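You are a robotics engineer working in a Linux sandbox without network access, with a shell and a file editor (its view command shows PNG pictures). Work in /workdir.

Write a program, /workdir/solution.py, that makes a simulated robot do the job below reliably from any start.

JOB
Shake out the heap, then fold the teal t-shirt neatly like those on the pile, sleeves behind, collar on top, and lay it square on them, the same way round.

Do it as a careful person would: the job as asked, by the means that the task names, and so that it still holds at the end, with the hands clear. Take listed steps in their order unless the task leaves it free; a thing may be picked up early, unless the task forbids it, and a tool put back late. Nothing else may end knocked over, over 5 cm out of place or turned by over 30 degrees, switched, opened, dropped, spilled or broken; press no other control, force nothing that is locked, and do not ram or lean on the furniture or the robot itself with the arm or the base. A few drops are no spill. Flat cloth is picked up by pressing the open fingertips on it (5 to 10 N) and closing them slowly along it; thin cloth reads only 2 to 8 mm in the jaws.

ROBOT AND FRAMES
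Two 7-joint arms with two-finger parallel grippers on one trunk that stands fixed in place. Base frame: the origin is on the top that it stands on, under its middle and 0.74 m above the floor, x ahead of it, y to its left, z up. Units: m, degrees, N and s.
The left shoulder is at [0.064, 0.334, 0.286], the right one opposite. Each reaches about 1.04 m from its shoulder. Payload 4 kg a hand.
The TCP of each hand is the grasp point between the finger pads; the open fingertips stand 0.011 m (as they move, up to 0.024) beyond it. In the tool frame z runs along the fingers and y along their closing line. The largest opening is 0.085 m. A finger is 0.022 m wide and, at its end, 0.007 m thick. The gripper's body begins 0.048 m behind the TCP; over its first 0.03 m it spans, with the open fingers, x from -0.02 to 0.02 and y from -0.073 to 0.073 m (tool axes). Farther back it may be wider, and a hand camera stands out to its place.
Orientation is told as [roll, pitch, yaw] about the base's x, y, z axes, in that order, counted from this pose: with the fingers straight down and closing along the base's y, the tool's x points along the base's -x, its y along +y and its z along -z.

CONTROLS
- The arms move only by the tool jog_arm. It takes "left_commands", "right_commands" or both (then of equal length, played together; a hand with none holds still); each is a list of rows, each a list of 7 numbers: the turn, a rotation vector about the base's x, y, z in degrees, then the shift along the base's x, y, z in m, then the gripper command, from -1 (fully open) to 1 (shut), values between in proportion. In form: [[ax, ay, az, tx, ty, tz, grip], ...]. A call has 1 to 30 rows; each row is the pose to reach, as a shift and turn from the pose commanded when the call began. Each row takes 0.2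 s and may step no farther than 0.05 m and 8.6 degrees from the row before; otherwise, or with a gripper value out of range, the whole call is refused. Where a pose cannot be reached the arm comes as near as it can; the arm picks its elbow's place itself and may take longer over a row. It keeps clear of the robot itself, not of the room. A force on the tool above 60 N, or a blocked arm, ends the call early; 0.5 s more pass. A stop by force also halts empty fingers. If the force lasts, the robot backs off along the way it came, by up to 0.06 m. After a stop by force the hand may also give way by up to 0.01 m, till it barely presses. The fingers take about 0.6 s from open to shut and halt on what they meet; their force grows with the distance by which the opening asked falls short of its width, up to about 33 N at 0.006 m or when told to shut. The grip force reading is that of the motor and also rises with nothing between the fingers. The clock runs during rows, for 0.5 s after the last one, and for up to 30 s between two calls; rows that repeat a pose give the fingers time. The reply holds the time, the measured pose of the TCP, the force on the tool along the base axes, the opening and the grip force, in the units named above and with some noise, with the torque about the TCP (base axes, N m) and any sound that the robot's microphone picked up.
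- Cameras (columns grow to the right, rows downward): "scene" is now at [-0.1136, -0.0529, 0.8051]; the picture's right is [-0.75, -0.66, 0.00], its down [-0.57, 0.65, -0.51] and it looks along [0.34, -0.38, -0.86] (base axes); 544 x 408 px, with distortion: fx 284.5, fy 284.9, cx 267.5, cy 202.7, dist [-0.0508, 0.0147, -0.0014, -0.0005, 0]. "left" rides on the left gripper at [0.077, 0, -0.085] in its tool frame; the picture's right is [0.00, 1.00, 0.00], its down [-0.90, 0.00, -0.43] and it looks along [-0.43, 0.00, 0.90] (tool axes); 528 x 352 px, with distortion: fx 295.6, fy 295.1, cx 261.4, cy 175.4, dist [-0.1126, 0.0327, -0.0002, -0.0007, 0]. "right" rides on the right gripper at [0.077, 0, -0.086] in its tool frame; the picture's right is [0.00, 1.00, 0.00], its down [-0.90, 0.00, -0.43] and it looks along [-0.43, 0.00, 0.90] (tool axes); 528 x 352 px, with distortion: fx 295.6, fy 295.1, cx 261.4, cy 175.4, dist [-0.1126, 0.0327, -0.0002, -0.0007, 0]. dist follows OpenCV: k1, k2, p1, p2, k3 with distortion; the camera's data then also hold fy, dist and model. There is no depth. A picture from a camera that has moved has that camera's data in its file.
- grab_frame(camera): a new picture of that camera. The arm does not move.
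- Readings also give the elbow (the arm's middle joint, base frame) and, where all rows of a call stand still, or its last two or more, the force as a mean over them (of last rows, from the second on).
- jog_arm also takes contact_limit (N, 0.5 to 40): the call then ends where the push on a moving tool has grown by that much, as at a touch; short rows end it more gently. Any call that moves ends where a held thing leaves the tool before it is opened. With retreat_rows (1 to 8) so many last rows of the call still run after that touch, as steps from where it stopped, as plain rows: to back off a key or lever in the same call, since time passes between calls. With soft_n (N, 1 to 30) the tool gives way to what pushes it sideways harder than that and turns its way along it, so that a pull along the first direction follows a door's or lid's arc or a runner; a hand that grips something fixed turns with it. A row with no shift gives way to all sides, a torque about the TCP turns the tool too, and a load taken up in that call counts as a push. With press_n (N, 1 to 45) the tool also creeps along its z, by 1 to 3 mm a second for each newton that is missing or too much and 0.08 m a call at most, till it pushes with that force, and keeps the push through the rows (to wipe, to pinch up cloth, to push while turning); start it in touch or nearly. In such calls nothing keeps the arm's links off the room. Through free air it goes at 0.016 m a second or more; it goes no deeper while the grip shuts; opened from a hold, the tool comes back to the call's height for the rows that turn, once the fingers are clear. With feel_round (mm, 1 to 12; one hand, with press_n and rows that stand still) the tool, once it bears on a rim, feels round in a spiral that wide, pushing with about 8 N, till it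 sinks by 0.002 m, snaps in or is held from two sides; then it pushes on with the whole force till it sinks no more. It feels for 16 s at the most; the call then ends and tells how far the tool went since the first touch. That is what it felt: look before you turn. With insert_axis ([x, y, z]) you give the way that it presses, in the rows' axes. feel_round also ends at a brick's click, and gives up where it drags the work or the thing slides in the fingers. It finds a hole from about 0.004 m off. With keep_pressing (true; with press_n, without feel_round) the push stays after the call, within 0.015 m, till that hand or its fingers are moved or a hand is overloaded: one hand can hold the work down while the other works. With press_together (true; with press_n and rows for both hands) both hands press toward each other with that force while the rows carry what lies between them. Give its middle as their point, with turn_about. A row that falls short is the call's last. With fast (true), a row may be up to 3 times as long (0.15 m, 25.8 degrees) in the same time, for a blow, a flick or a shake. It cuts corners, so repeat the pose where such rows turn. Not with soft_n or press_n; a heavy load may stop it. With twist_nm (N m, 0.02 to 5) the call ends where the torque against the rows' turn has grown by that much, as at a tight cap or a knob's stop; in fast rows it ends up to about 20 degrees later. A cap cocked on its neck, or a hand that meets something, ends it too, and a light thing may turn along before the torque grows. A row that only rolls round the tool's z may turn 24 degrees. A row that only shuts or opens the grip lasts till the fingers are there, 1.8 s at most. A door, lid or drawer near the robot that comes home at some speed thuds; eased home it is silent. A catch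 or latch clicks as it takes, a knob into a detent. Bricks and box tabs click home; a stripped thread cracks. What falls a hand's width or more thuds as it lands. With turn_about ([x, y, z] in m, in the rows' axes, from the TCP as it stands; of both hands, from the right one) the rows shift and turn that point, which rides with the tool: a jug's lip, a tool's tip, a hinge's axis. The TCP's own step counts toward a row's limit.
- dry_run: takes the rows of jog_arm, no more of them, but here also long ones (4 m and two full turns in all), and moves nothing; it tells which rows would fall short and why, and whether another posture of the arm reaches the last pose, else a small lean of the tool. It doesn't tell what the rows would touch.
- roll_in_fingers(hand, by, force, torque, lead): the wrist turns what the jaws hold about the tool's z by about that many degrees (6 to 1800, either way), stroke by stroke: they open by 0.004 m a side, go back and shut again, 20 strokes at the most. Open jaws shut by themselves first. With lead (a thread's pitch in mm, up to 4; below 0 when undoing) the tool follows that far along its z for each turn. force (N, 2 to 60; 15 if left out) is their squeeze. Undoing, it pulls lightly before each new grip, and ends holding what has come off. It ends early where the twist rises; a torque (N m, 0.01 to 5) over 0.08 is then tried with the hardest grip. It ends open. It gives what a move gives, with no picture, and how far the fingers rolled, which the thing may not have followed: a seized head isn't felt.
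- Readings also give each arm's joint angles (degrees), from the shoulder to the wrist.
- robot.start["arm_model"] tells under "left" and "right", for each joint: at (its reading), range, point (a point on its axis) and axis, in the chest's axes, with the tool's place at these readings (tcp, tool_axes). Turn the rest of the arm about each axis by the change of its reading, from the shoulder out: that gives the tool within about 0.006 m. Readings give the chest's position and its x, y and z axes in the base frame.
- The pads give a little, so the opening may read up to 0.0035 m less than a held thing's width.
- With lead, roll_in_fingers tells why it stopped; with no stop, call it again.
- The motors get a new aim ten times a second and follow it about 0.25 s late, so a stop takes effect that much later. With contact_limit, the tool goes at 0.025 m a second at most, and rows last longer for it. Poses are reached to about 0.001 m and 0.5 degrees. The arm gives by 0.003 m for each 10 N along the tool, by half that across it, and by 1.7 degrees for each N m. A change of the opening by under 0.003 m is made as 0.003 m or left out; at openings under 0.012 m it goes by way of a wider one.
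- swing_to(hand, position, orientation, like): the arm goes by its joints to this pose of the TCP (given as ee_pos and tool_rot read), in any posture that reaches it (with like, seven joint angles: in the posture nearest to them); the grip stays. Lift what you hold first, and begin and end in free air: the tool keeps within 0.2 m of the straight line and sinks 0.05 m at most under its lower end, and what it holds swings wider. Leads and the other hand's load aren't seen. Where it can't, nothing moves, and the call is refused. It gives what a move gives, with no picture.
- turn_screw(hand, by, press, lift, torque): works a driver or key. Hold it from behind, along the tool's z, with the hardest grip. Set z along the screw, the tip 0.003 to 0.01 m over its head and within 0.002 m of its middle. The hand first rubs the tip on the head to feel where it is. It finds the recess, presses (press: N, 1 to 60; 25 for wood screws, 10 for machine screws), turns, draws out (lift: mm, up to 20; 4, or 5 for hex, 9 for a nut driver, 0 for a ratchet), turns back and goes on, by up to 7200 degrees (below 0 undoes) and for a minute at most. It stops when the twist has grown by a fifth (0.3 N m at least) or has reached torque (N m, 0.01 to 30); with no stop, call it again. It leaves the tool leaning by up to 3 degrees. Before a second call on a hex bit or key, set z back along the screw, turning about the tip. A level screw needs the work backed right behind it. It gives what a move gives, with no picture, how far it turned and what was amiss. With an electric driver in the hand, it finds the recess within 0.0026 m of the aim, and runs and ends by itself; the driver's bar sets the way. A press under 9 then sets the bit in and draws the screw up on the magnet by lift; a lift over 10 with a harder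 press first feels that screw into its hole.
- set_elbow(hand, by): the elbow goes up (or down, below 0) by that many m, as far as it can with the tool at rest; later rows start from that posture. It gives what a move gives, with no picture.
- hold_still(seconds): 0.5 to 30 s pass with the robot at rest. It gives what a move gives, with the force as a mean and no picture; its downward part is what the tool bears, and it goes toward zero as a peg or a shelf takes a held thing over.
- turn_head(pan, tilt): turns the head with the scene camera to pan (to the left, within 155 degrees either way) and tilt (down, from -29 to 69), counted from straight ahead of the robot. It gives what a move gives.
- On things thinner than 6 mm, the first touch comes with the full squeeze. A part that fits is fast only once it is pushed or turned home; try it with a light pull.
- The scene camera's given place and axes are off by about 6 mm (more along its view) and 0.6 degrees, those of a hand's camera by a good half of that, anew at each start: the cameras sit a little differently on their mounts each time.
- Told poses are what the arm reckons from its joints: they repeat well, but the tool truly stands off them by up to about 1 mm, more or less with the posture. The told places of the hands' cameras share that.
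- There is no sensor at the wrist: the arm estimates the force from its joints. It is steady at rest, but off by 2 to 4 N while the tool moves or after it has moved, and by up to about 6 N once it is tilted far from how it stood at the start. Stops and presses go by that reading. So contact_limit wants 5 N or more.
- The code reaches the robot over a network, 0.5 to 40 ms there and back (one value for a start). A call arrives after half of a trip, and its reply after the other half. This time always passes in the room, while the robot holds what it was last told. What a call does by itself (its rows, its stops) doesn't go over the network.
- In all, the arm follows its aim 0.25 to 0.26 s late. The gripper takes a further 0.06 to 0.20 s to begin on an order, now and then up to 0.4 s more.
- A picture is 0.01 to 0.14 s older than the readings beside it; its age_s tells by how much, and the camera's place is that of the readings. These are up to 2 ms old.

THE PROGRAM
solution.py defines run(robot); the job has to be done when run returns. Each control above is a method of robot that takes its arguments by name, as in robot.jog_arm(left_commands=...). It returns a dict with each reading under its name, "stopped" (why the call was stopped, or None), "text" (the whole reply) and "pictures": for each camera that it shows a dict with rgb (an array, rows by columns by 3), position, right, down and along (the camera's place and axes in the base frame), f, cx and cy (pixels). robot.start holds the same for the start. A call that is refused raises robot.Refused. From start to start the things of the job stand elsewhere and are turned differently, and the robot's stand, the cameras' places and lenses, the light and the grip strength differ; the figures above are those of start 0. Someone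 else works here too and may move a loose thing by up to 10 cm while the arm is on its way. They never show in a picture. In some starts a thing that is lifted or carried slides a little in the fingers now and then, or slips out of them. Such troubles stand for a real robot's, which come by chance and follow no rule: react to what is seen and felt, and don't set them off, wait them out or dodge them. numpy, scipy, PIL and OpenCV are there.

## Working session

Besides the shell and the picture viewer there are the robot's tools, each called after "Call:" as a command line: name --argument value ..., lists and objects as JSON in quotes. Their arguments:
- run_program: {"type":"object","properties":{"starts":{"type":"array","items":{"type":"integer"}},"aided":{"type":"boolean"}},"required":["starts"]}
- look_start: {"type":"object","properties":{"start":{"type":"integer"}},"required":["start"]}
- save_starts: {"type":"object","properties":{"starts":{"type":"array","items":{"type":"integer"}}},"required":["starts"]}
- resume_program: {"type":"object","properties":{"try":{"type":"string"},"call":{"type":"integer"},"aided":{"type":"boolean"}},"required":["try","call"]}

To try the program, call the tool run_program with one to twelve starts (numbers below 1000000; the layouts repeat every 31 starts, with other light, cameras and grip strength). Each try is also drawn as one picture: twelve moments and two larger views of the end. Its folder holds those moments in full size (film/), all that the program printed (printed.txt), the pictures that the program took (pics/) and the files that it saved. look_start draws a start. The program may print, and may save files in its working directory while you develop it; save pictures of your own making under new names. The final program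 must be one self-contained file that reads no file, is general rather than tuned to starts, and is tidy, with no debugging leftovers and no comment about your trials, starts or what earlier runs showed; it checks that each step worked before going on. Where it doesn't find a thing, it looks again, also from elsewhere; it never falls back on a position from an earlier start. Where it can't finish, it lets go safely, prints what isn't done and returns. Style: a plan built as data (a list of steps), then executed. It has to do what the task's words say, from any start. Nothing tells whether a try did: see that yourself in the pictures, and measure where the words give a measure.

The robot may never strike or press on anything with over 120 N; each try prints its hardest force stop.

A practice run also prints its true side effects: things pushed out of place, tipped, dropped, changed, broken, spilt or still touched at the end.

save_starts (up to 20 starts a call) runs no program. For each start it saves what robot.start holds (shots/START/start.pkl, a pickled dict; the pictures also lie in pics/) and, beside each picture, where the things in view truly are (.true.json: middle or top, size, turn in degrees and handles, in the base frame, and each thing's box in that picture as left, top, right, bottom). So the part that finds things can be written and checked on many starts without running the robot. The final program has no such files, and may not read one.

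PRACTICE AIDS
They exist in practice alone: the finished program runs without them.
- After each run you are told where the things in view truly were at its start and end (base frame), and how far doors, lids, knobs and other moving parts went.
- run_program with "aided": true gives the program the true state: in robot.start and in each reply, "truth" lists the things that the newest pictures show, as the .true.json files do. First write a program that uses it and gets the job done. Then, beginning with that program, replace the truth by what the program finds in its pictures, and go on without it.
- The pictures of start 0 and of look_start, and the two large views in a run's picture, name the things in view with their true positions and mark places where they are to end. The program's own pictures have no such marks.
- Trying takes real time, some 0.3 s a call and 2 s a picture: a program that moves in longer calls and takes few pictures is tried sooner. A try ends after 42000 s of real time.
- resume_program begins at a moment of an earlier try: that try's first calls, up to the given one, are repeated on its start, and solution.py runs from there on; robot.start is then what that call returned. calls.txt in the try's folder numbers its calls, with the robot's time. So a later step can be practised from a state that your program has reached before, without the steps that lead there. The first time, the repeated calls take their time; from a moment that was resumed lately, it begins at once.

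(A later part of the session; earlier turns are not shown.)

```bash
cd /workdir; wc -l src/*.py solution.py; cat src/a_head.py src/b_arm.py
```

```text
    89 src/a_head.py
   211 src/b_arm.py
   272 src/c_robot.py
   257 src/d_vision.py
   454 src/e_routes.py
   408 src/f_steps.py
    57 src/g_plan.py
    14 src/t_lib.py
   123 src/t_mock.py
    15 src/t_plan.py
    21 src/t_state.py
     0 src/v0.py
    38 src/v1.py
     8 src/v10.py
    26 src/v11.py
     9 src/v2.py
    16 src/v3.py
     8 src/v4.py
    13 src/v5.py
    17 src/v6.py
    10 src/v7.py
    12 src/v8.py
    19 src/v9.py
   145 src/z_dev.py
  1848 solution.py
  4090 total
"""Shake out a t-shirt, fold it like those on the pile and lay it on them.

Lengths are in metres and angles in degrees, in the robot's base frame.
"""
import itertools
from contextlib import suppress
from dataclasses import dataclass, field, replace
from functools import cached_property

import cv2
import numpy as np
from scipy import ndimage
from scipy.spatial.transform import Rotation

HANDS = ('left', 'right')
UP = np.array([0.0, 0.0, 1.0])


class Trouble(Exception):
    """A step didn't work; `then` names the step to go on with."""

    def __init__(self, why, then=None):
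        super().__init__(why)
        self.then = then


class Missed(Trouble):
    """A pinch caught nothing; the cloth still lies much as it did."""


# ---------------------------------------------------------------- geometry

def norm(v):
    return np.linalg.norm(v, axis=-1)


def unit(v):
    return v / np.maximum(norm(v), 1e-9)[..., None]


def heading(angle):
    return np.stack([np.cos(np.radians(angle)), np.sin(np.radians(angle))], -1)


def bearing(v):
    return np.degrees(np.arctan2(v[..., 1], v[..., 0]))


def wrap(angle):
    return (angle + 180) % 360 - 180


def lifted(xy, z):
    """Points of the table plane, given a height."""
    xy = np.asarray(xy, float)
    return np.concatenate([xy, np.broadcast_to(z, xy.shape[:-1])[..., None]], -1)


def ring(middle, radius):
    return middle + radius * heading(np.arange(0, 360, 30))


@dataclass
class Frame:
    """Axes on the table: s runs along the angle, t to the left of it."""
    origin: np.ndarray
    angle: float

    def at(self, s, t=0.0):
        s, t = np.asarray(s)[..., None], np.asarray(t)[..., None]
        return self.origin + s * heading(self.angle) + t * heading(self.angle + 90)

    def of(self, xy):
        d = xy - self.origin
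        return (d * heading(self.angle)).sum(-1), (d * heading(self.angle + 90)).sum(-1)


@dataclass
class Box(Frame):
    """A rectangle about its origin, with the height of its top."""
    length: float
    width: float
    top: float = 0.0

    def outside(self, xy):
        """How far points lie outside the edges; below 0 inside."""
        s, t = self.of(xy)
        return np.maximum(np.abs(s) - self.length / 2, np.abs(t) - self.width / 2)


# ---------------------------------------------------------------- arm model
# A pose is [x, y, z, yaw, lean x, lean y]: the TCP of the upright hand, the side that its
# camera is on (the fingers close across it) and the angle by which it leans on its fingertips.

SHOULDER = {'left': np.array([0.06, 0.33, 0.286]), 'right': np.array([0.06, -0.33, 0.286])}
UPPER_ARM, FOREARM, HAND_LENGTH = 0.421, 0.314, 0.3095
FINGERTIPS = 0.018                          # where they hold cloth, beyond the TCP
HAND_CAMERA = np.array([0.077, 0.0, -0.085])
HAND_CAMERA_AXES = np.array([[0, 1, 0], [-0.9, 0, -0.43], [-0.43, 0, 0.9]]).T
HAND_BALLS = np.array([                     # x, y, z in the tool frame, and radius
    [0, 0.018, 0, 0.014], [0, -0.018, 0, 0.014], [0, 0.036, -0.058, 0.026],
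    [0, -0.036, -0.058, 0.026], [0.083, 0, -0.097, 0.032], [0, 0, -0.11, 0.045],
    [0, 0, -0.175, 0.047], [0, 0, -0.24, 0.047], [0, 0, -0.31, 0.052]])
ALONG_FOREARM, ALONG_UPPER_ARM = np.arange(1, 5)[:, None] / 4, np.arange(1, 6)[:, None] / 5
ARM_RADII = np.r_[HAND_BALLS[:, 3], np.full(9, 0.053)]
WARY_RADII = np.r_[HAND_BALLS[:, 3], np.full(9, 0.068)]     # the elbows may drift
POSTS = np.array([[0, 0, 0.057], [0.06, 0.33, 0.048], [0.06, -0.33, 0.048]])    # x, y, radius
BODY_BALLS = np.array(
    [[0, 0, z, 0.058] for z in (0.02, 0.07, 0.12)]
    + [[-0.27 * (z - 0.14), 0, z, 0.04] for z in np.arange(0.19, 0.85, 0.08)]
    + [[x, y, z, r] for x, y, r in POSTS[1:] for z in (0.03, 0.09, 0.15, 0.21)])

LEANS = {
    'fixed': np.zeros((1, 2)),
    'pinch': np.arange(-30, 31, 6)[:, None] * np.array([1.0, 0.0]),     # both tips stay level
    'free': np.vstack([np.zeros((1, 2))] + [
        size * heading(np.arange(count) * 360 / count)
        for size, count in ((11, 8), (22, 8), (35, 12), (50, 12))])}
TOO_HARD = 20.0


@dataclass
class Key:
    """A waypoint of one hand; `freedom` and `slack` tell how its lean and yaw may vary."""
    point: np.ndarray
    yaw: float
    gap: float = 0.0
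    lean: np.ndarray = field(default_factory=lambda: np.zeros(2))
    freedom: str = 'free'
    slack: float = 0.0
    step: float = 0.045
    slide: np.ndarray = field(default_factory=lambda: np.zeros(2))     # while the fingers shut
    stiff: float = 0.0      # how far beyond the fingertips the held cloth follows their lean


def tool_axes(pose):
    """The tool's axes, as the columns of a matrix."""
    c, s = np.moveaxis(heading(pose[..., 3]), -1, 0)
    o = np.zeros_like(c)
    upright = np.stack([c, s, o, s, -c, o, o, o, o - 1], -1).reshape(c.shape + (3, 3))
    tilt = np.radians(np.stack([-pose[..., 5], pose[..., 4], o], -1)).reshape(-1, 3)
    return Rotation.from_rotvec(tilt).as_matrix().reshape(upright.shape) @ upright


def tcp_shift(axes):
    """How far the TCP moves as the hand leans over."""
    return -FINGERTIPS * (axes[..., 2] + UP)


def tcp_of(pose):
    return pose[..., :3] + tcp_shift(tool_axes(pose))


def ramp(value, easy, limit):
    """A cost that starts at `easy`, is 1 at `limit` and rises steeply beyond it."""
    v = np.maximum((value - easy) / (limit - easy), 0)
    return np.minimum(v, 1) ** 2 + 3 * TOO_HARD * np.maximum(v - 1, 0)


def gap_between(balls, radii, others, other_radii):
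    """The least distance between two sets of balls."""
    square = ((balls ** 2).sum(-1)[..., None] + (others ** 2).sum(-1)[..., None, :]
              - 2 * balls @ np.swapaxes(others, -1, -2))
    return (np.sqrt(np.maximum(square, 0)) - radii[:, None] - other_radii).min((-1, -2))


class Arm:
    """One arm, elbow up, at an array of poses."""

    def __init__(self, hand, pose):
        axes, shoulder = tool_axes(pose), SHOULDER[hand]
        tcp = pose[..., :3] + tcp_shift(axes)
        wrist = tcp - HAND_LENGTH * axes[..., 2]
        self.span = norm(wrist - shoulder)
        self.radius = norm((wrist - shoulder)[..., :2])
        out = unit(wrist - shoulder)
        d = np.clip(self.span, 0.12, UPPER_ARM + FOREARM - 1e-3)[..., None]
        foot = (UPPER_ARM ** 2 - FOREARM ** 2 + d * d) / (2 * d)
        rise = np.sqrt(np.maximum(UPPER_ARM ** 2 - foot ** 2, 0))
        self.elbow = shoulder + foot * out + rise * unit(UP - out * out[..., 2:])
        along = (unit(wrist - self.elbow) * axes[..., 2]).sum(-1)
        self.bend = np.degrees(np.arccos(np.clip(along, -1, 1)))
        side = np.cross(UP, out)
        self.twist = np.degrees(np.arctan2((side * axes[..., 0]).sum(-1),
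                                           -(side * axes[..., 1]).sum(-1)))
        self.shoulder, self.wrist, self.fingers = shoulder, wrist, axes[..., 2]
        self.lean = norm(pose[..., 4:6])
        wrist, elbow = wrist[..., None, :], self.elbow[..., None, :]
        self.balls = np.concatenate([
            tcp[..., None, :] + HAND_BALLS[:, :3] @ np.swapaxes(axes, -1, -2),
            wrist + ALONG_FOREARM * (elbow - wrist),
            elbow + ALONG_UPPER_ARM * (shoulder - elbow)], -2)

    def joints(self):
        """The joint angles, from the shoulder to the wrist, but for a lean to the side."""
        mirror, way = np.sign(self.shoulder[1]), bearing(self.wrist - self.shoulder)
        links = np.array([self.elbow - self.shoulder, self.wrist - self.elbow, self.fingers])
        tilts = np.degrees(np.arctan2(links[:, :2] @ heading(way), links[:, 2]))
        shoulder, elbow, wrist = wrap(np.diff(tilts, prepend=0))
        return [-mirror * way, shoulder, 0, elbow, 0, wrist, -mirror * self.twist]

    def strain(self, pile=None):
        """The cost of nearing a joint's end, the robot's body, the table or the pile."""
        body = gap_between(self.balls[..., :-1, :], ARM_RADII[:-1],
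                           BODY_BALLS[:, :3], BODY_BALLS[:, 3])
        own = norm(self.balls[..., :7, :] - self.shoulder) - ARM_RADII[:7] - 0.07
        low, radii = self.balls[..., 2:6, :], ARM_RADII[2:6]
        ground = low[..., 2] - radii
        if pile is not None:
            ground = np.minimum(ground, np.maximum(ground - pile.top,
                                                   pile.outside(low[..., :2]) - radii))
        return (ramp(self.span, 0.30, 0.262) + ramp(self.span, 0.66, 0.715)
                + ramp(self.bend, 100, 113) + ramp(self.radius, 0.25, 0.15)
                + ramp(np.abs(self.twist) + 0.4 * np.minimum(self.lean, 35), 122, 165)
                + ramp(body, 0.04, 0.012) + ramp(own.min(-1), 0.08, 0.03)
                + ramp(ground.min(-1), 0.025, 0.006))

    def crowding(self, balls):
        """The cost of nearing the other arm."""
        return ramp(gap_between(self.balls, WARY_RADII, balls, WARY_RADII), 0.055, 0.018)


class Choices:
    """The poses that one hand may take at each of its keys."""

    def __init__(self, hand, keys, turn, skew, pile):
        count = len(LEANS['free'])
        self.poses = np.zeros((len(keys), count, 6))
        extras = np.zeros((len(keys), count))
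        for poses, extra, key in zip(self.poses, extras, keys):
            leans = np.resize(LEANS[key.freedom], (count, 2))
            yaw = key.yaw + skew * key.slack
            poses[:, :4] = *key.point, yaw + turn
            poses[:, 4:] = Frame(key.lean, yaw).at(*leans.T)
            poses[:, :2] += key.stiff * np.sin(np.radians(poses[:, 4:] - key.lean))
            extra[:] = ((norm(leans) / (20 if key.freedom == 'pinch' else 50)) ** 2
                        + (skew * key.slack / 50) ** 2)
        self.arm = Arm(hand, self.poses)
        self.cost = self.arm.strain(pile) + extras + ramp(norm(self.poses[..., 4:]), 55, 72)
        before, after = self.poses[:-1, :, None], self.poses[1:, None, :]
        room = 15 + 170 * norm(after[..., :3] - before[..., :3])
        wanted = np.diff([key.lean for key in keys], axis=0)[:, None, None]
        jump = np.abs(self.arm.twist[1:, None, :] - self.arm.twist[:-1, :, None]) > 110
        sway = (norm(after[..., 4:] - before[..., 4:] - wanted) / room) ** 2
        self.change = sway + sway ** 2 / 2 + 5 * TOO_HARD * jump

    def best(self, other=None):
        """The cheapest chain of poses: its cost, the poses and the arm's balls."""
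        cost = self.cost if other is None else self.cost + self.arm.crowding(other[:, None])
        total, back = cost[0], []
        for change, here in zip(self.change, cost[1:]):
            back.append((total[:, None] + change).argmin(0))
            total = (total[:, None] + change).min(0) + here
        chain = [total.argmin()]
        for step in reversed(back):
            chain.insert(0, step[chain[0]])
        index = np.arange(len(chain)), chain
        return total.min(), self.poses[index], self.arm.balls[index]


@dataclass
class Route:
    """Keys of one or both hands, played together, and the poses chosen for them."""
    keys: dict
    poses: dict
    cost: float


def solve(keys, pile=None, turns=(0, 180)):
    """Choose each hand's camera side and leans so that the arms stay at ease and apart."""
    options = []
    for hand in keys:
        skews = (-1, -0.5, 0, 0.5, 1) if any(key.slack for key in keys[hand]) else (0,)
        choices = [Choices(hand, keys[hand], turn, skew, pile) for turn in turns for skew in skews]
        options.append([(choice, choice.best()) for choice in choices])
    best = Route(keys, {}, np.inf)
    for pick in sorted(itertools.product(*options), key=lambda p: sum(a[0] for _, a in p))[:16]:
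        choices, alone = zip(*pick)
        least = sum(chain[0] for chain in alone)
        for first in range(len(pick)):      # the hand that gives way first
            if least + 3 * first >= best.cost:
                break
            chains = list(alone)
            if len(pick) == 2:
                for i in (first, 1 - first, first, 1 - first):
                    chains[i] = choices[i].best(chains[1 - i][2])
            cost = sum(chain[0] for chain in chains)
            if cost < best.cost:
                best = Route(keys, {hand: chain[1] for hand, chain in zip(keys, chains)}, cost)
    return best


def solve_either(tracks, pile=None):
    """Solve one or two tracks of keys, giving each to the hand that suits it best."""
    route = min((solve(dict(zip(hands, tracks)), pile)
                 for hands in itertools.permutations(HANDS, len(tracks))), key=lambda r: r.cost)
    if route.cost > 0.8 * TOO_HARD:         # then the fingers may close somewhat askew
        route = solve({hand: [replace(key, slack=30) for key in track]
                       for hand, track in route.keys.items()}, pile)
    return route
```

```bash
cd /workdir; cat src/c_robot.py
```

```text
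# ---------------------------------------------------------------- moving the robot

FULL_GAP = 0.085
HOVER = 0.17                # the least height at which an arm swings
PRESS, TOUCH, FIRM_GRIP, EMPTY_GAP = 7.0, 8.0, 12.0, 0.0008
SHUT_TIPS = 0.021           # how far the shut fingers, pressed, reach beyond the TCP


def grip_command(gap):
    return float(np.clip(1 - 2 * gap / FULL_GAP, -1, 1))


def other_hand(hand):
    return HANDS[1 - HANDS.index(hand)]


def stride(a, b, step, turn):
    """How many rows it takes from one pose to the next."""
    return max(norm(b[:3] - a[:3]) / step, norm(b[3:6] - a[3:6]) / turn)


def shaded(eye, points, balls, radii):
    """Which points some balls hide from an eye."""
    rays, offsets = unit(points - eye[..., None, :]), balls - eye[..., None, :]
    along = rays @ np.swapaxes(offsets, -1, -2)
    miss = (offsets ** 2).sum(-1)[..., None, :] - along ** 2
    return ((along > 0.15) & (miss < radii ** 2)).any(-1)


def view_poses(hand, points, heights=(0.38, 0.44, 0.5, 0.56)):
    """Poses from which a hand's camera looks down on some points, and their costs."""
    middle = (points.min(0) + points.max(0)) / 2
    home = unit(SHOULDER[hand][:2] - middle)
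    yaw, height, shift = (v.ravel() for v in np.meshgrid(
        np.arange(0, 360, 20), heights, (-0.07, 0, 0.07, 0.15, 0.25)))
    eye = lifted(middle + shift[:, None] * home, height)
    lean = np.degrees(np.arctan2(shift, height))[:, None] * home - 18 * heading(yaw)
    poses = np.c_[eye, yaw, lean]
    axes = tool_axes(poses)
    poses[:, :3] -= axes @ HAND_CAMERA + tcp_shift(axes)
    local = (lifted(points, 0.0) - eye[:, None]) @ axes @ HAND_CAMERA_AXES
    x, y = np.moveaxis(local[..., :2] / np.maximum(local[..., 2:], 1e-3), -1, 0)
    arm = Arm(hand, poses)
    hidden = ((np.abs(x) > 0.86) | (np.abs(y) > 0.56) | behind_fingers(x, y)
              | shaded(eye, lifted(points, 0.0), arm.balls, ARM_RADII))
    return poses, arm.strain() + 25 * hidden.mean(-1) + 7 * height + (shift / 0.09) ** 2


class Rig:
    """The robot, moved by poses and routes."""

    def __init__(self, robot):
        self.robot, self.state = robot, dict(robot.start)
        self.gap = {hand: self.state[hand + '_width'] for hand in HANDS}
        self.camera_error = {}      # by how much each is off to its right and down, in effect

    def call(self, name, **arguments):
        try:
            reply = getattr(self.robot, name)(**arguments)
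        except self.robot.Refused as refusal:
            raise Trouble(f'the robot refused a move ({refusal})') from refusal
        self.state.update(reply)
        return reply

    def axes(self, hand):
        turn = Rotation.from_euler('xyz', self.state[hand + '_tool_rot'], degrees=True)
        return turn.as_matrix() * [-1, 1, -1]

    def pose(self, hand):
        axes = self.axes(hand)
        lean = np.degrees(np.arccos(np.clip(-axes[2, 2], -1, 1))) * unit(-axes[:2, 2])
        pose = np.r_[self.state[hand + '_ee_pos'] - tcp_shift(axes), 0, lean]
        x, y, _ = axes[:, 0] @ tool_axes(pose)
        pose[3] = -np.degrees(np.arctan2(y, x))
        return pose

    def holds(self, hand):
        return self.gap[hand] == 0 and self.state[hand + '_width'] > EMPTY_GAP

    def play(self, rows, **options):
        """Play rows of pose and gap for one or both hands; tells why it stopped, if it did."""
        count = len(next(iter(rows.values())))
        for part in np.array_split(np.arange(count), -(-count // 29)):
            commands = {}
            for hand, track in rows.items():
                turn = Rotation.from_matrix(tool_axes(track[part]) @ self.axes(hand).T)
                moves = np.c_[turn.as_rotvec(degrees=True), tcp_of(track[part]) - self.state[hand + '_ee_pos'],
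                              [grip_command(gap) for gap in track[part, 6]]]
                halfway = np.r_[moves[0, :6] / 2, moves[0, 6]]
                commands[hand + '_commands'] = [halfway.tolist()] + moves.tolist()
                self.gap[hand] = track[part[-1], 6]
            stopped = self.call('jog_arm', **commands, **options)['stopped']
            if stopped:
                return stopped
        return None

    def arrive(self, rows, **options):
        stopped = self.play(rows, **options)
        if stopped:
            raise Trouble(f'a move was stopped ({stopped})')
        for hand, track in rows.items():
            if norm(track[-1, :3] - self.pose(hand)[:3]) > 0.02:
                raise Trouble(f'the {hand} hand fell short')

    def rows(self, route, first=0, last=None):
        """Rows from where the hands are through some keys of a route."""
        rows = {hand: [] for hand in route.keys}
        now = {hand: self.pose(hand) for hand in route.keys}
        for hand, pose in now.items():
            yaw = route.poses[hand][first, 3]
            pose[3] = yaw + wrap(pose[3] - yaw)
        for i in range(len(next(iter(route.keys.values()))))[first:last]:
            count = 1 + int(max(stride(now[hand], route.poses[hand][i], keys[i].step,
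                                       155 * keys[i].step) for hand, keys in route.keys.items()))
            for hand, keys in route.keys.items():
                way = np.linspace(now[hand], route.poses[hand][i], count + 1)[1:]
                rows[hand] += [np.r_[pose, keys[i].gap] for pose in way]
                now[hand] = way[-1]
        return {hand: np.array(track) for hand, track in rows.items()}

    def follow(self, route, first=0, last=None, **options):
        self.arrive(self.rows(route, first, last), **options)

    def rests(self, hand):
        """Poses at which an idle hand may wait, the present one first."""
        centre = SHOULDER[hand][:2]
        return np.array([self.pose(hand)] + [[*(centre + 0.38 * heading(way)), 0.27, way, 0, 0]
                                             for way in np.sign(centre[1]) * np.array([0, 30, 60, 90])])

    def rest_beside(self, hand, balls, extra=0.0):
        """The nearest rest that keeps a hand clear of the other arm's balls, and its cost."""
        rests = self.rests(hand)
        room = gap_between(Arm(hand, rests[:, None]).balls, ARM_RADII, balls, ARM_RADII).min(-1)
        cost = ramp(room, 0.14, 0.06) + ramp(rests[:, 2], 0.12, 0.09) + extra + 0.1 * np.arange(len(rests))
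        return rests[cost.argmin()], cost.min()

    def elbow_drift(self, hand):
        return norm(Arm(hand, self.pose(hand)).elbow - self.state[hand + '_elbow'])

    def raise_elbows(self):
        """Undo the sideways drift that the elbows pick up as the wrists turn."""
        for hand in HANDS:
            if self.elbow_drift(hand) > 0.14:
                self.call('set_elbow', hand=hand, by=0.2)

    def swing(self, hand, pose):
        """Take an empty hand to a pose by its joints, elbow up; tells whether the way was free."""
        if np.allclose(pose[:3], self.pose(hand)[:3], atol=0.003) and self.elbow_drift(hand) < 0.1:
            if np.allclose(tool_axes(pose), self.axes(hand), atol=0.02):
                return True
        turn = Rotation.from_matrix(tool_axes(pose) * [-1, 1, -1])
        try:
            self.call('swing_to', hand=hand, position=tcp_of(pose).tolist(),
                      orientation=turn.as_euler('xyz', degrees=True).tolist(),
                      like=np.array(Arm(hand, pose).joints()).tolist())
        except Trouble:
            return False
        return norm(pose[:3] - self.pose(hand)[:3]) < 0.02

    def travel(self, goals):
        """Take the empty hands to their goals in turn, by way of their rests if they would meet."""
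        def crowded(hand):
            idle = other_hand(hand)
            return Arm(hand, goals[hand]).crowding(Arm(idle, self.pose(idle)).balls)
        for aside in ((), HANDS[:1], HANDS[1:], HANDS):
            for hand in aside:
                self.swing(hand, self.rests(hand)[2])
            first, second = sorted(HANDS, key=crowded)
            if self.swing(first, goals[first]):
                if self.swing(second, goals[second]):
                    return True
            elif self.swing(second, goals[second]) and self.swing(first, goals[first]):
                return True
        return False

    def approach(self, route):
        """Go to a route's first keys; a hand with no part in it waits out of the way."""
        if route.cost > 4 * TOO_HARD:
            raise Trouble('the cloth lies where the hands cannot get at it')
        goals = {hand: poses[0] for hand, poses in route.poses.items()}
        for hand in set(HANDS) - set(goals):
            busy = other_hand(hand)
            goals[hand] = self.rest_beside(hand, Arm(busy, route.poses[busy]).balls)[0]
        if not self.travel(goals):
            raise Trouble("the arms are in each other's way")

    def work_fingers(self, hands, gaps, rise=0.0, **options):
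        rows = [[0, 0, 0, 0, 0, rise, grip_command(gap)] for gap in gaps]
        self.call('jog_arm', **{hand + '_commands': rows for hand in hands}, **options)
        self.gap.update({hand: gaps[-1] for hand in hands})

    def pinch(self, route, firm=True):
        """Come down from a route's first keys, press the fingertips on the cloth and close."""
        rows, commands = self.rows(route, 1, 2), {}
        for hand, track in rows.items():
            track[:, :2] -= np.linspace(0, 1, len(track) + 2)[2:, None] ** 0.5 * route.keys[hand][1].slide
        self.arrive(rows)
        for hand, keys in route.keys.items():
            shut = [[0, 0, 0, *keys[1].slide.tolist(), 0, 1]] * (2 if keys[1].slide.any() else 1)
            commands[hand + '_commands'] = [[0] * 6 + [grip_command(keys[1].gap)]] * 3 + shut
            self.gap[hand] = 0.0
        self.call('jog_arm', **commands, press_n=PRESS)
        weak = [hand for hand in route.keys if firm and self.state[hand + '_gripper_force'] < FIRM_GRIP]
        if weak:
            self.work_fingers(weak, [0.0, 0.011, 0.0], rise=0.004)
        for hand in route.keys:
            if not self.holds(hand):
                raise Missed(f'the {hand} hand caught no cloth')

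    def feel_height(self, xy):
        """The height of what lies at a place, by a light touch of the shut fingers."""
        heights = (HOVER + 0.02, HOVER - 0.04, SHUT_TIPS + 0.005, HOVER + 0.02)
        route = min((solve_either([[Key(lifted(xy, z), yaw, freedom='pinch') for z in heights]])
                     for yaw in (0, 45, 90, 135)), key=lambda option: option.cost)
        hand, = route.keys
        self.approach(route)
        self.work_fingers([hand], [0.0])
        self.follow(route, 1, 2)
        height = np.inf
        for _ in range(4):              # a stop counts once it comes twice at the same height
            before, touched = height, self.play(self.rows(route, 2, 3), contact_limit=TOUCH)
            height = self.pose(hand)[2] - SHUT_TIPS
            if not touched or before - height < 0.006:
                break
        self.follow(route, 3)
        return min(before, height + 0.002) if touched else 0.0

    def picture(self, camera):
        """A picture at rest; a hand's fingers are first opened to its sides."""
        if camera in HANDS:
            self.work_fingers([camera], [FULL_GAP])
        data = self.call('grab_frame', camera=camera)['pictures'][camera]
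        balls = np.vstack([Arm(hand, self.pose(hand)).balls for hand in HANDS] + [BODY_BALLS[:, :3]])
        return Picture(data, balls, np.r_[ARM_RADII, ARM_RADII, BODY_BALLS[:, 3]], camera in HANDS,
                       self.camera_error.get(camera, (0.0, 0.0)))

    def calibrate(self, hand, xy):
        """Find a hand camera's error from two looks at a place, with the hand turned round."""
        poses, cost = view_poses(hand, ring(xy, 0.12), heights=(0.5,))
        eyes = tcp_of(poses) + tool_axes(poses) @ HAND_CAMERA
        pairs = (cost[:, None] + cost + 8 * heading(poses[:, None, 3] - poses[:, 3])[..., 0]
                 + 1e4 * norm(eyes[:, None] - eyes))
        idle, views = other_hand(hand), []
        for i in np.unravel_index(pairs.argmin(), pairs.shape):
            if not self.travel({hand: poses[i], idle: self.rests(idle)[3]}):
                return
            views.append(TopView(self.picture(hand), Frame(xy, 0.0), half=0.24, cell=0.001))
        shift, likeness = views[1].shift_from(views[0])
        if likeness > 0.4:
            turned = (views[1].picture.axes - views[0].picture.axes)[:, :2]
            self.camera_error[hand] = np.linalg.lstsq(turned, lifted(shift, 0.0), rcond=None)[0]

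    def stand_over(self, points, shun=None):
        """Bring the hand camera with the best view of some points above them; tells whose."""
        options = []
        for hand in HANDS:
            poses, cost = view_poses(hand, points)
            now = self.pose(hand)
            cost = cost + norm(poses[:, :3] - now[:3]) + 6 * (hand == shun)
            cost += np.abs(Arm(hand, poses).twist - Arm(hand, now).twist) / 300
            idle, unlike = other_hand(hand), np.abs(wrap(poses[:, 3] - poses[cost.argmin(), 3])) > 50
            for i in (cost.argmin(), np.where(unlike, cost, np.inf).argmin()):
                eye = tcp_of(poses[i]) + tool_axes(poses[i]) @ HAND_CAMERA
                hidden = shaded(eye, lifted(points, 0.0), Arm(idle, self.rests(idle)).balls, ARM_RADII + 0.03)
                rest, more = self.rest_beside(idle, Arm(hand, poses[i, None]).balls, 30 * hidden.mean(-1))
                options.append((cost[i] + more, hand, {hand: poses[i], idle: rest}))
        for _, hand, goals in sorted(options, key=lambda option: option[0]):
            if self.travel(goals):
                return hand
        raise Trouble("neither hand gets over the cloth to look at it")
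```

```bash
cd /workdir; cat src/d_vision.py
```

```text
# ---------------------------------------------------------------- seeing

CLOTH_HEIGHT = 0.008        # of a lying edge, as seen from above
NECKLINE = np.array([(0, 0.009), (0.025, 0.007), (0.047, 0), (0.058, 0.009), (0.085, 0.021)])   # out, down


def behind_fingers(x, y):
    """Which rays of a hand camera may end on its open fingers."""
    return ((y > 0.10 + 0.6 * np.maximum(np.abs(x) - 0.49, 0))
            & (np.abs(x) > 0.28 + 0.45 * np.maximum(y - 0.28, 0)))


class Picture:
    """A camera's picture, and which of its pixels aren't covered by the robot."""

    def __init__(self, data, balls, radii, on_hand, error=(0.0, 0.0)):
        self.data, self.axes = data, np.array([data['right'], data['down'], data['along']]).T
        self.position = data['position'] - self.axes[:, :2] @ error
        self.rgb = np.ascontiguousarray(data['rgb']).astype(np.float32)
        height, width = self.rgb.shape[:2]
        self.clear = np.zeros((height, width), np.float32)
        self.clear[2:-2, 2:-2] = 1
        depths = (balls - self.position) @ self.axes[:, 2]
        for pixel, depth, radius in zip(self.pixels(balls), depths, radii):
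            if depth > 0.15 and pixel[0] > -9999:
                size = data['f'] * radius / depth
                cv2.circle(self.clear, (int(pixel[0]), int(pixel[1])), int(1.15 * size), 0, -1)
        if on_hand:
            rows, columns = np.indices((height, width))
            self.clear[behind_fingers((columns - data['cx']) / data['f'],
                                      (rows - data['cy']) / data['f'])] = 0

    def pixels(self, points):
        data, local = self.data, (points - self.position) @ self.axes
        x, y = np.moveaxis(local[..., :2] / np.maximum(local[..., 2:], 1e-3), -1, 0)
        k1, k2, p1, p2, k3 = data.get('dist', np.zeros(5))
        r = x * x + y * y
        grown = 1 + r * (k1 + r * (k2 + r * k3))
        u = data['f'] * (x * grown + 2 * p1 * x * y + p2 * (r + 2 * x * x)) + data['cx']
        v = data.get('fy', data['f']) * (y * grown + p1 * (r + 2 * y * y) + 2 * p2 * x * y) + data['cy']
        return np.where((r < 2.2)[..., None], np.stack([u, v], -1), -9999).astype(np.float32)


class TopView:
    """A picture redrawn from above on a level plane, in a frame's rows (s) and columns (t)."""

    def __init__(self, picture, frame, height=CLOTH_HEIGHT, half=0.42, cell=0.002):
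        self.picture, self.frame, self.height, self.cell = picture, frame, height, cell
        self.ticks = np.arange(-half, half, cell)
        self.xy = frame.at(self.ticks[:, None], self.ticks[None, :])
        pixels = picture.pixels(lifted(self.xy, height))
        self.rgb = cv2.remap(picture.rgb, pixels, None, cv2.INTER_LINEAR)
        self.clear = cv2.remap(picture.clear, pixels, None, cv2.INTER_NEAREST) > 0
        self.inside = cv2.remap(np.ones_like(picture.clear), pixels, None, cv2.INTER_LINEAR) > 0.99
        red, green, blue = np.moveaxis(np.log(cv2.GaussianBlur(self.rgb, (0, 0), 0.8) + 6), -1, 0)
        self.green_over_red, self.green_over_blue = green - red, green - blue

    def morph(self, mask, operation, radius):
        size = 2 * max(1, round(radius / self.cell)) + 1
        disc = cv2.getStructuringElement(cv2.MORPH_ELLIPSE, (size, size))
        return cv2.morphologyEx(mask.astype(np.uint8), operation, disc) > 0

    @cached_property
    def teal(self):
        """Cells of the shirts' colour, cut halfway between that and what lies around it."""
        cool = (self.green_over_red > 0.3) & (np.abs(self.green_over_blue) < 0.4) & self.inside
        core = self.morph(cool, cv2.MORPH_ERODE, 0.012)
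        if not core.any():
            return core
        depth, hue = np.median(self.green_over_red[core]), np.median(self.green_over_blue[core])
        near = np.abs(self.green_over_blue - hue) < 0.3
        teal = (self.green_over_red > max(0.4 * depth, 0.2)) & near & self.inside
        return self.morph(teal, cv2.MORPH_OPEN, 0.004)

    @cached_property
    def cloth(self):
        """Teal cells, the print's blue, purple, red and green ones, and all that they enclose."""
        over_red, over_blue = self.green_over_red, self.green_over_blue
        vivid = ((over_blue < -0.3) | (over_red < -0.45) & (over_blue < 0.2)
                 | (over_red > 0.6) & (over_blue > 0.25))
        vivid = self.morph(vivid & self.clear, cv2.MORPH_OPEN, 0.004)
        vivid &= self.morph(self.teal, cv2.MORPH_DILATE, 0.025)
        return ndimage.binary_fill_holes(self.morph(self.teal | vivid, cv2.MORPH_CLOSE, 0.004))

    @cached_property
    def printed(self):
        return self.morph(self.cloth & ~self.teal & self.clear, cv2.MORPH_OPEN, 0.008)

    @cached_property
    def lower_print(self):
        """The print's blue, purple and red dots, which nothing on the table looks like."""
        return self.morph(self.printed & (self.green_over_blue < 0.2), cv2.MORPH_OPEN, 0.006)

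    def pieces(self, mask, least=0.002):
        """The connected parts of a mask that have some area, largest first."""
        labels, _ = ndimage.label(mask)
        areas = np.bincount(labels.ravel())[1:] * self.cell ** 2
        return [labels == i + 1 for i in np.argsort(-areas) if areas[i] > least]

    def garments(self):
        """The cloth, parted into the things that it makes up even if they touch; largest first."""
        cores, count = ndimage.label(self.morph(self.cloth, cv2.MORPH_ERODE, 0.04))
        joined_up, _ = ndimage.label(self.cloth)
        nearest = cores[tuple(ndimage.distance_transform_edt(
            cores == 0, return_distances=False, return_indices=True))]
        parts = [(nearest == i) & np.isin(joined_up, joined_up[cores == i])
                 for i in range(1, count + 1)]
        return sorted(parts, key=lambda part: -part.sum())

    def area(self, mask):
        return mask.sum() * self.cell ** 2

    def places_at(self, height):
        """Where the rays through the cells meet another level."""
        eye = self.picture.position
        return eye[:2] + (self.xy - eye[:2]) * (eye[2] - height) / (eye[2] - self.height)

    def covered_by(self, box, margin):
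        """The cells that a box stands on or hides."""
        return np.any([box.outside(self.places_at(z)) < margin
                       for z in (self.height, box.top / 2, box.top)], 0)

    def detail(self):
        """The fine changes of brightness and colour."""
        layers = np.dstack([np.log(self.rgb.mean(-1) + 6), self.green_over_red, self.green_over_blue])
        fine, coarse = (cv2.GaussianBlur(layers, (0, 0), blur / self.cell) for blur in (0.003, 0.008))
        return np.clip(fine - coarse, -0.15, 0.15) * self.morph(self.clear, cv2.MORPH_ERODE, 0.015)[..., None]

    def shift_from(self, other, most=0.035):
        """By how much things lie elsewhere than in another view, and how alike the two are then."""
        cells = round(most / self.cell)
        fits = cv2.matchTemplate(self.detail(), other.detail()[cells:-cells, cells:-cells], cv2.TM_CCORR_NORMED)
        shift = self.cell * (np.array(np.unravel_index(fits.argmax(), fits.shape)) - cells)
        return self.frame.at(*shift) - self.frame.origin, fits.max()

    def locate(self, earlier, about):
        """Where an earlier view's frame would have to lie for its print to fall on this one's."""
        cells = earlier.morph(earlier.printed, cv2.MORPH_DILATE, 0.008)[::2, ::2]
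        s, t = earlier.frame.of(earlier.xy[::2, ::2][cells])
        now = np.dstack([self.green_over_red, self.green_over_blue])
        then = np.dstack([earlier.green_over_red, earlier.green_over_blue])[::2, ::2][cells]
        now, then = now - np.median(now[self.teal], 0), then - np.median(
            np.dstack([earlier.green_over_red, earlier.green_over_blue])[earlier.teal], 0)
        best, ticks = about, np.arange(-6, 7)
        for shift, turn in ((0.012, 6.0), (0.002, 1.0)):
            origins = best.at(shift * ticks[:, None], shift * ticks[None, :]).reshape(-1, 1, 2)
            angles = best.angle + turn * ticks
            misfit = np.array([
                np.minimum(norm(self.sample(now, Frame(origins, angle).at(s, t)) - then), 0.8).mean(-1)
                for angle in angles])
            i, j = np.unravel_index(misfit.argmin(), misfit.shape)
            best = Frame(origins[j, 0], angles[i])
        return best, misfit.min()

    def outline(self, mask):
        """The edge of a mask's largest part, anticlockwise, about a cell from point to point."""
        contours, _ = cv2.findContours(mask.astype(np.uint8), cv2.RETR_EXTERNAL, cv2.CHAIN_APPROX_NONE)
        columns, rows = max(contours, key=cv2.contourArea)[:, 0].T
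        points = ndimage.gaussian_filter1d(self.xy[rows, columns], 1.2, axis=0, mode='wrap')
        x, y = points.T
        return points if (x * np.roll(y, -1) - y * np.roll(x, -1)).sum() > 0 else points[::-1]

    def sample(self, mask, xy):
        index = np.round((np.stack(self.frame.of(xy)) - self.ticks[0]) / self.cell).astype(int)
        return mask[tuple(np.clip(index, 0, len(self.ticks) - 1))]


@dataclass
class Corner:
    point: np.ndarray
    inward: np.ndarray


def corners(outline, reach=11):
    """The outward corners of an outline."""
    before, after = (unit(np.roll(outline, shift, 0) - outline) for shift in (reach, -reach))
    angle = (bearing(before) - bearing(after)) % 360
    sharp = (angle == ndimage.minimum_filter1d(angle, 2 * reach, mode='wrap')) & (angle < 150)
    return [Corner(outline[i], unit(before[i] + after[i])) for i in np.flatnonzero(sharp)]


def fit_box(outline, angle, swing=10):
    """The rectangle round an outline, turned from the given angle till the sides run along it."""
    def crookedness(way):
        s, t = Frame(np.zeros(2), way).of(outline)
        total = 0.0
        for along, across in ((s, t), (t, s)):
            middle = np.abs(across - (across.max() + across.min()) / 2) < 0.38 * np.ptp(across)
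            high = along > (along.max() + along.min()) / 2
            total += sum(((side - side.mean()) ** 2).sum()
                         for side in (along[middle & ~high], along[middle & high]) if len(side))
        return total
    frame = Frame(np.zeros(2), min(angle + np.arange(-swing, swing + 0.1, 0.5), key=crookedness))
    low, high = np.percentile(frame.of(outline), (0.5, 99.5), axis=1)
    return Box(frame.at(*(low + high) / 2), frame.angle, *(high - low))


def find_neck(outline, flat):
    """The middle of a flat shirt's collar: where its upper edge best follows a neckline."""
    s, t = flat.of(outline)
    ticks, across, middles = (np.arange(-most, most + 1e-3, 0.002) for most in (0.16, 0.08, 0.07))
    edge = np.where(np.abs(t - ticks[:, None]) < 0.002, s, s.min() + 0.1).min(-1)
    necklines = [np.interp(np.abs(across) / wider, *NECKLINE.T) + slant * across
                 for wider in (0.85, 1.0, 1.15) for slant in np.linspace(-0.16, 0.16, 17)]
    misfit = np.interp(middles[:, None] + across, ticks, edge) - np.array(necklines)[:, None]
    misfit = np.minimum(np.abs(misfit - np.median(misfit, -1, keepdims=True)), 0.008)
    return flat.at(s.min(), middles[misfit.mean(-1).min(0).argmin()])


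def table_edges(picture, angle):
    """The rectangle at this angle whose edges best part the wooden top from the floor."""
    view = TopView(picture, Frame(np.zeros(2), angle), 0.0, half=1.1, cell=0.005)
    red_less, blue_less = view.green_over_red, view.green_over_blue
    yellow = blue_less + 1.5 * red_less
    teal = view.morph((red_less > 0.45) & view.inside, cv2.MORPH_OPEN, 0.01)
    ring = (view.morph(teal, cv2.MORPH_DILATE, 0.05) & ~view.morph(teal, cv2.MORPH_DILATE, 0.015)
            & view.inside)
    wood = np.percentile(blue_less[ring], 80)
    wooden = (blue_less > wood - 0.22) & (red_less < 0.12) & view.inside
    beyond = view.inside & (red_less < 0.15)
    steps = {}
    for axis, sign in itertools.product((0, 1), (-1, 1)):
        def moved(image, cells):
            return np.roll(image, sign * cells, axis)
        step = (moved(yellow, 2) + moved(yellow, 3) - moved(yellow, -2) - moved(yellow, -3)) / 2
        step = np.clip(step, -0.12, 0.12) * (
            moved(wooden, 2) & moved(wooden, 3) & moved(beyond, -2) & moved(beyond, -3)
            & (moved(blue_less, -2) > wood / 3))
        steps[axis, sign] = step.T if axis else step
    cells, middle = np.argwhere(teal), len(view.ticks) // 2
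    cells = cells[np.abs(cells - np.median(cells, 0)).max(1) < 72]
    inner_low = np.minimum(np.percentile(cells, 3, axis=0), middle - 12).astype(int)
    inner_high = np.maximum(np.percentile(cells, 97, axis=0) - 4, middle + 12).astype(int)
    low, high, support = np.maximum(inner_low - 32, 0), inner_high + 16, np.zeros((2, 2))
    for axis in (0, 1) * 3:
        down, up = (steps[axis, sign][:, low[1 - axis]:high[1 - axis]].sum(1) for sign in (-1, 1))
        low[axis] = 5 + np.argmax(down[5:inner_low[axis]])
        high[axis] = inner_high[axis] + np.argmax(up[inner_high[axis]:-5])
        support[:, axis] = down[low[axis]], up[high[axis]]
    ends = view.ticks[np.array([low, high])]
    unseen = support.argmin()           # the far end of the table is out of sight
    ends.flat[unseen] = -0.27 if unseen < 2 else 0.27
    return (support.sum() - support.min(),
            Box(view.frame.at(*ends.mean(0)), angle, *(ends[1] - ends[0])))


def find_table(picture):
    def best(angles):
        return max((table_edges(picture, angle) for angle in angles), key=lambda pair: pair[0])[1]
    return best(best(np.arange(-44, 46, 2.0)).angle + np.arange(-1.5, 1.6, 0.5))


def farthest(values, places, place):
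    """The most of an outline's positive values at a place across it; NaN where it has a gap."""
    near = (np.abs(places - place) < 0.004) & (values > 0.03)
    return values[near].max() if near.any() else np.nan
```

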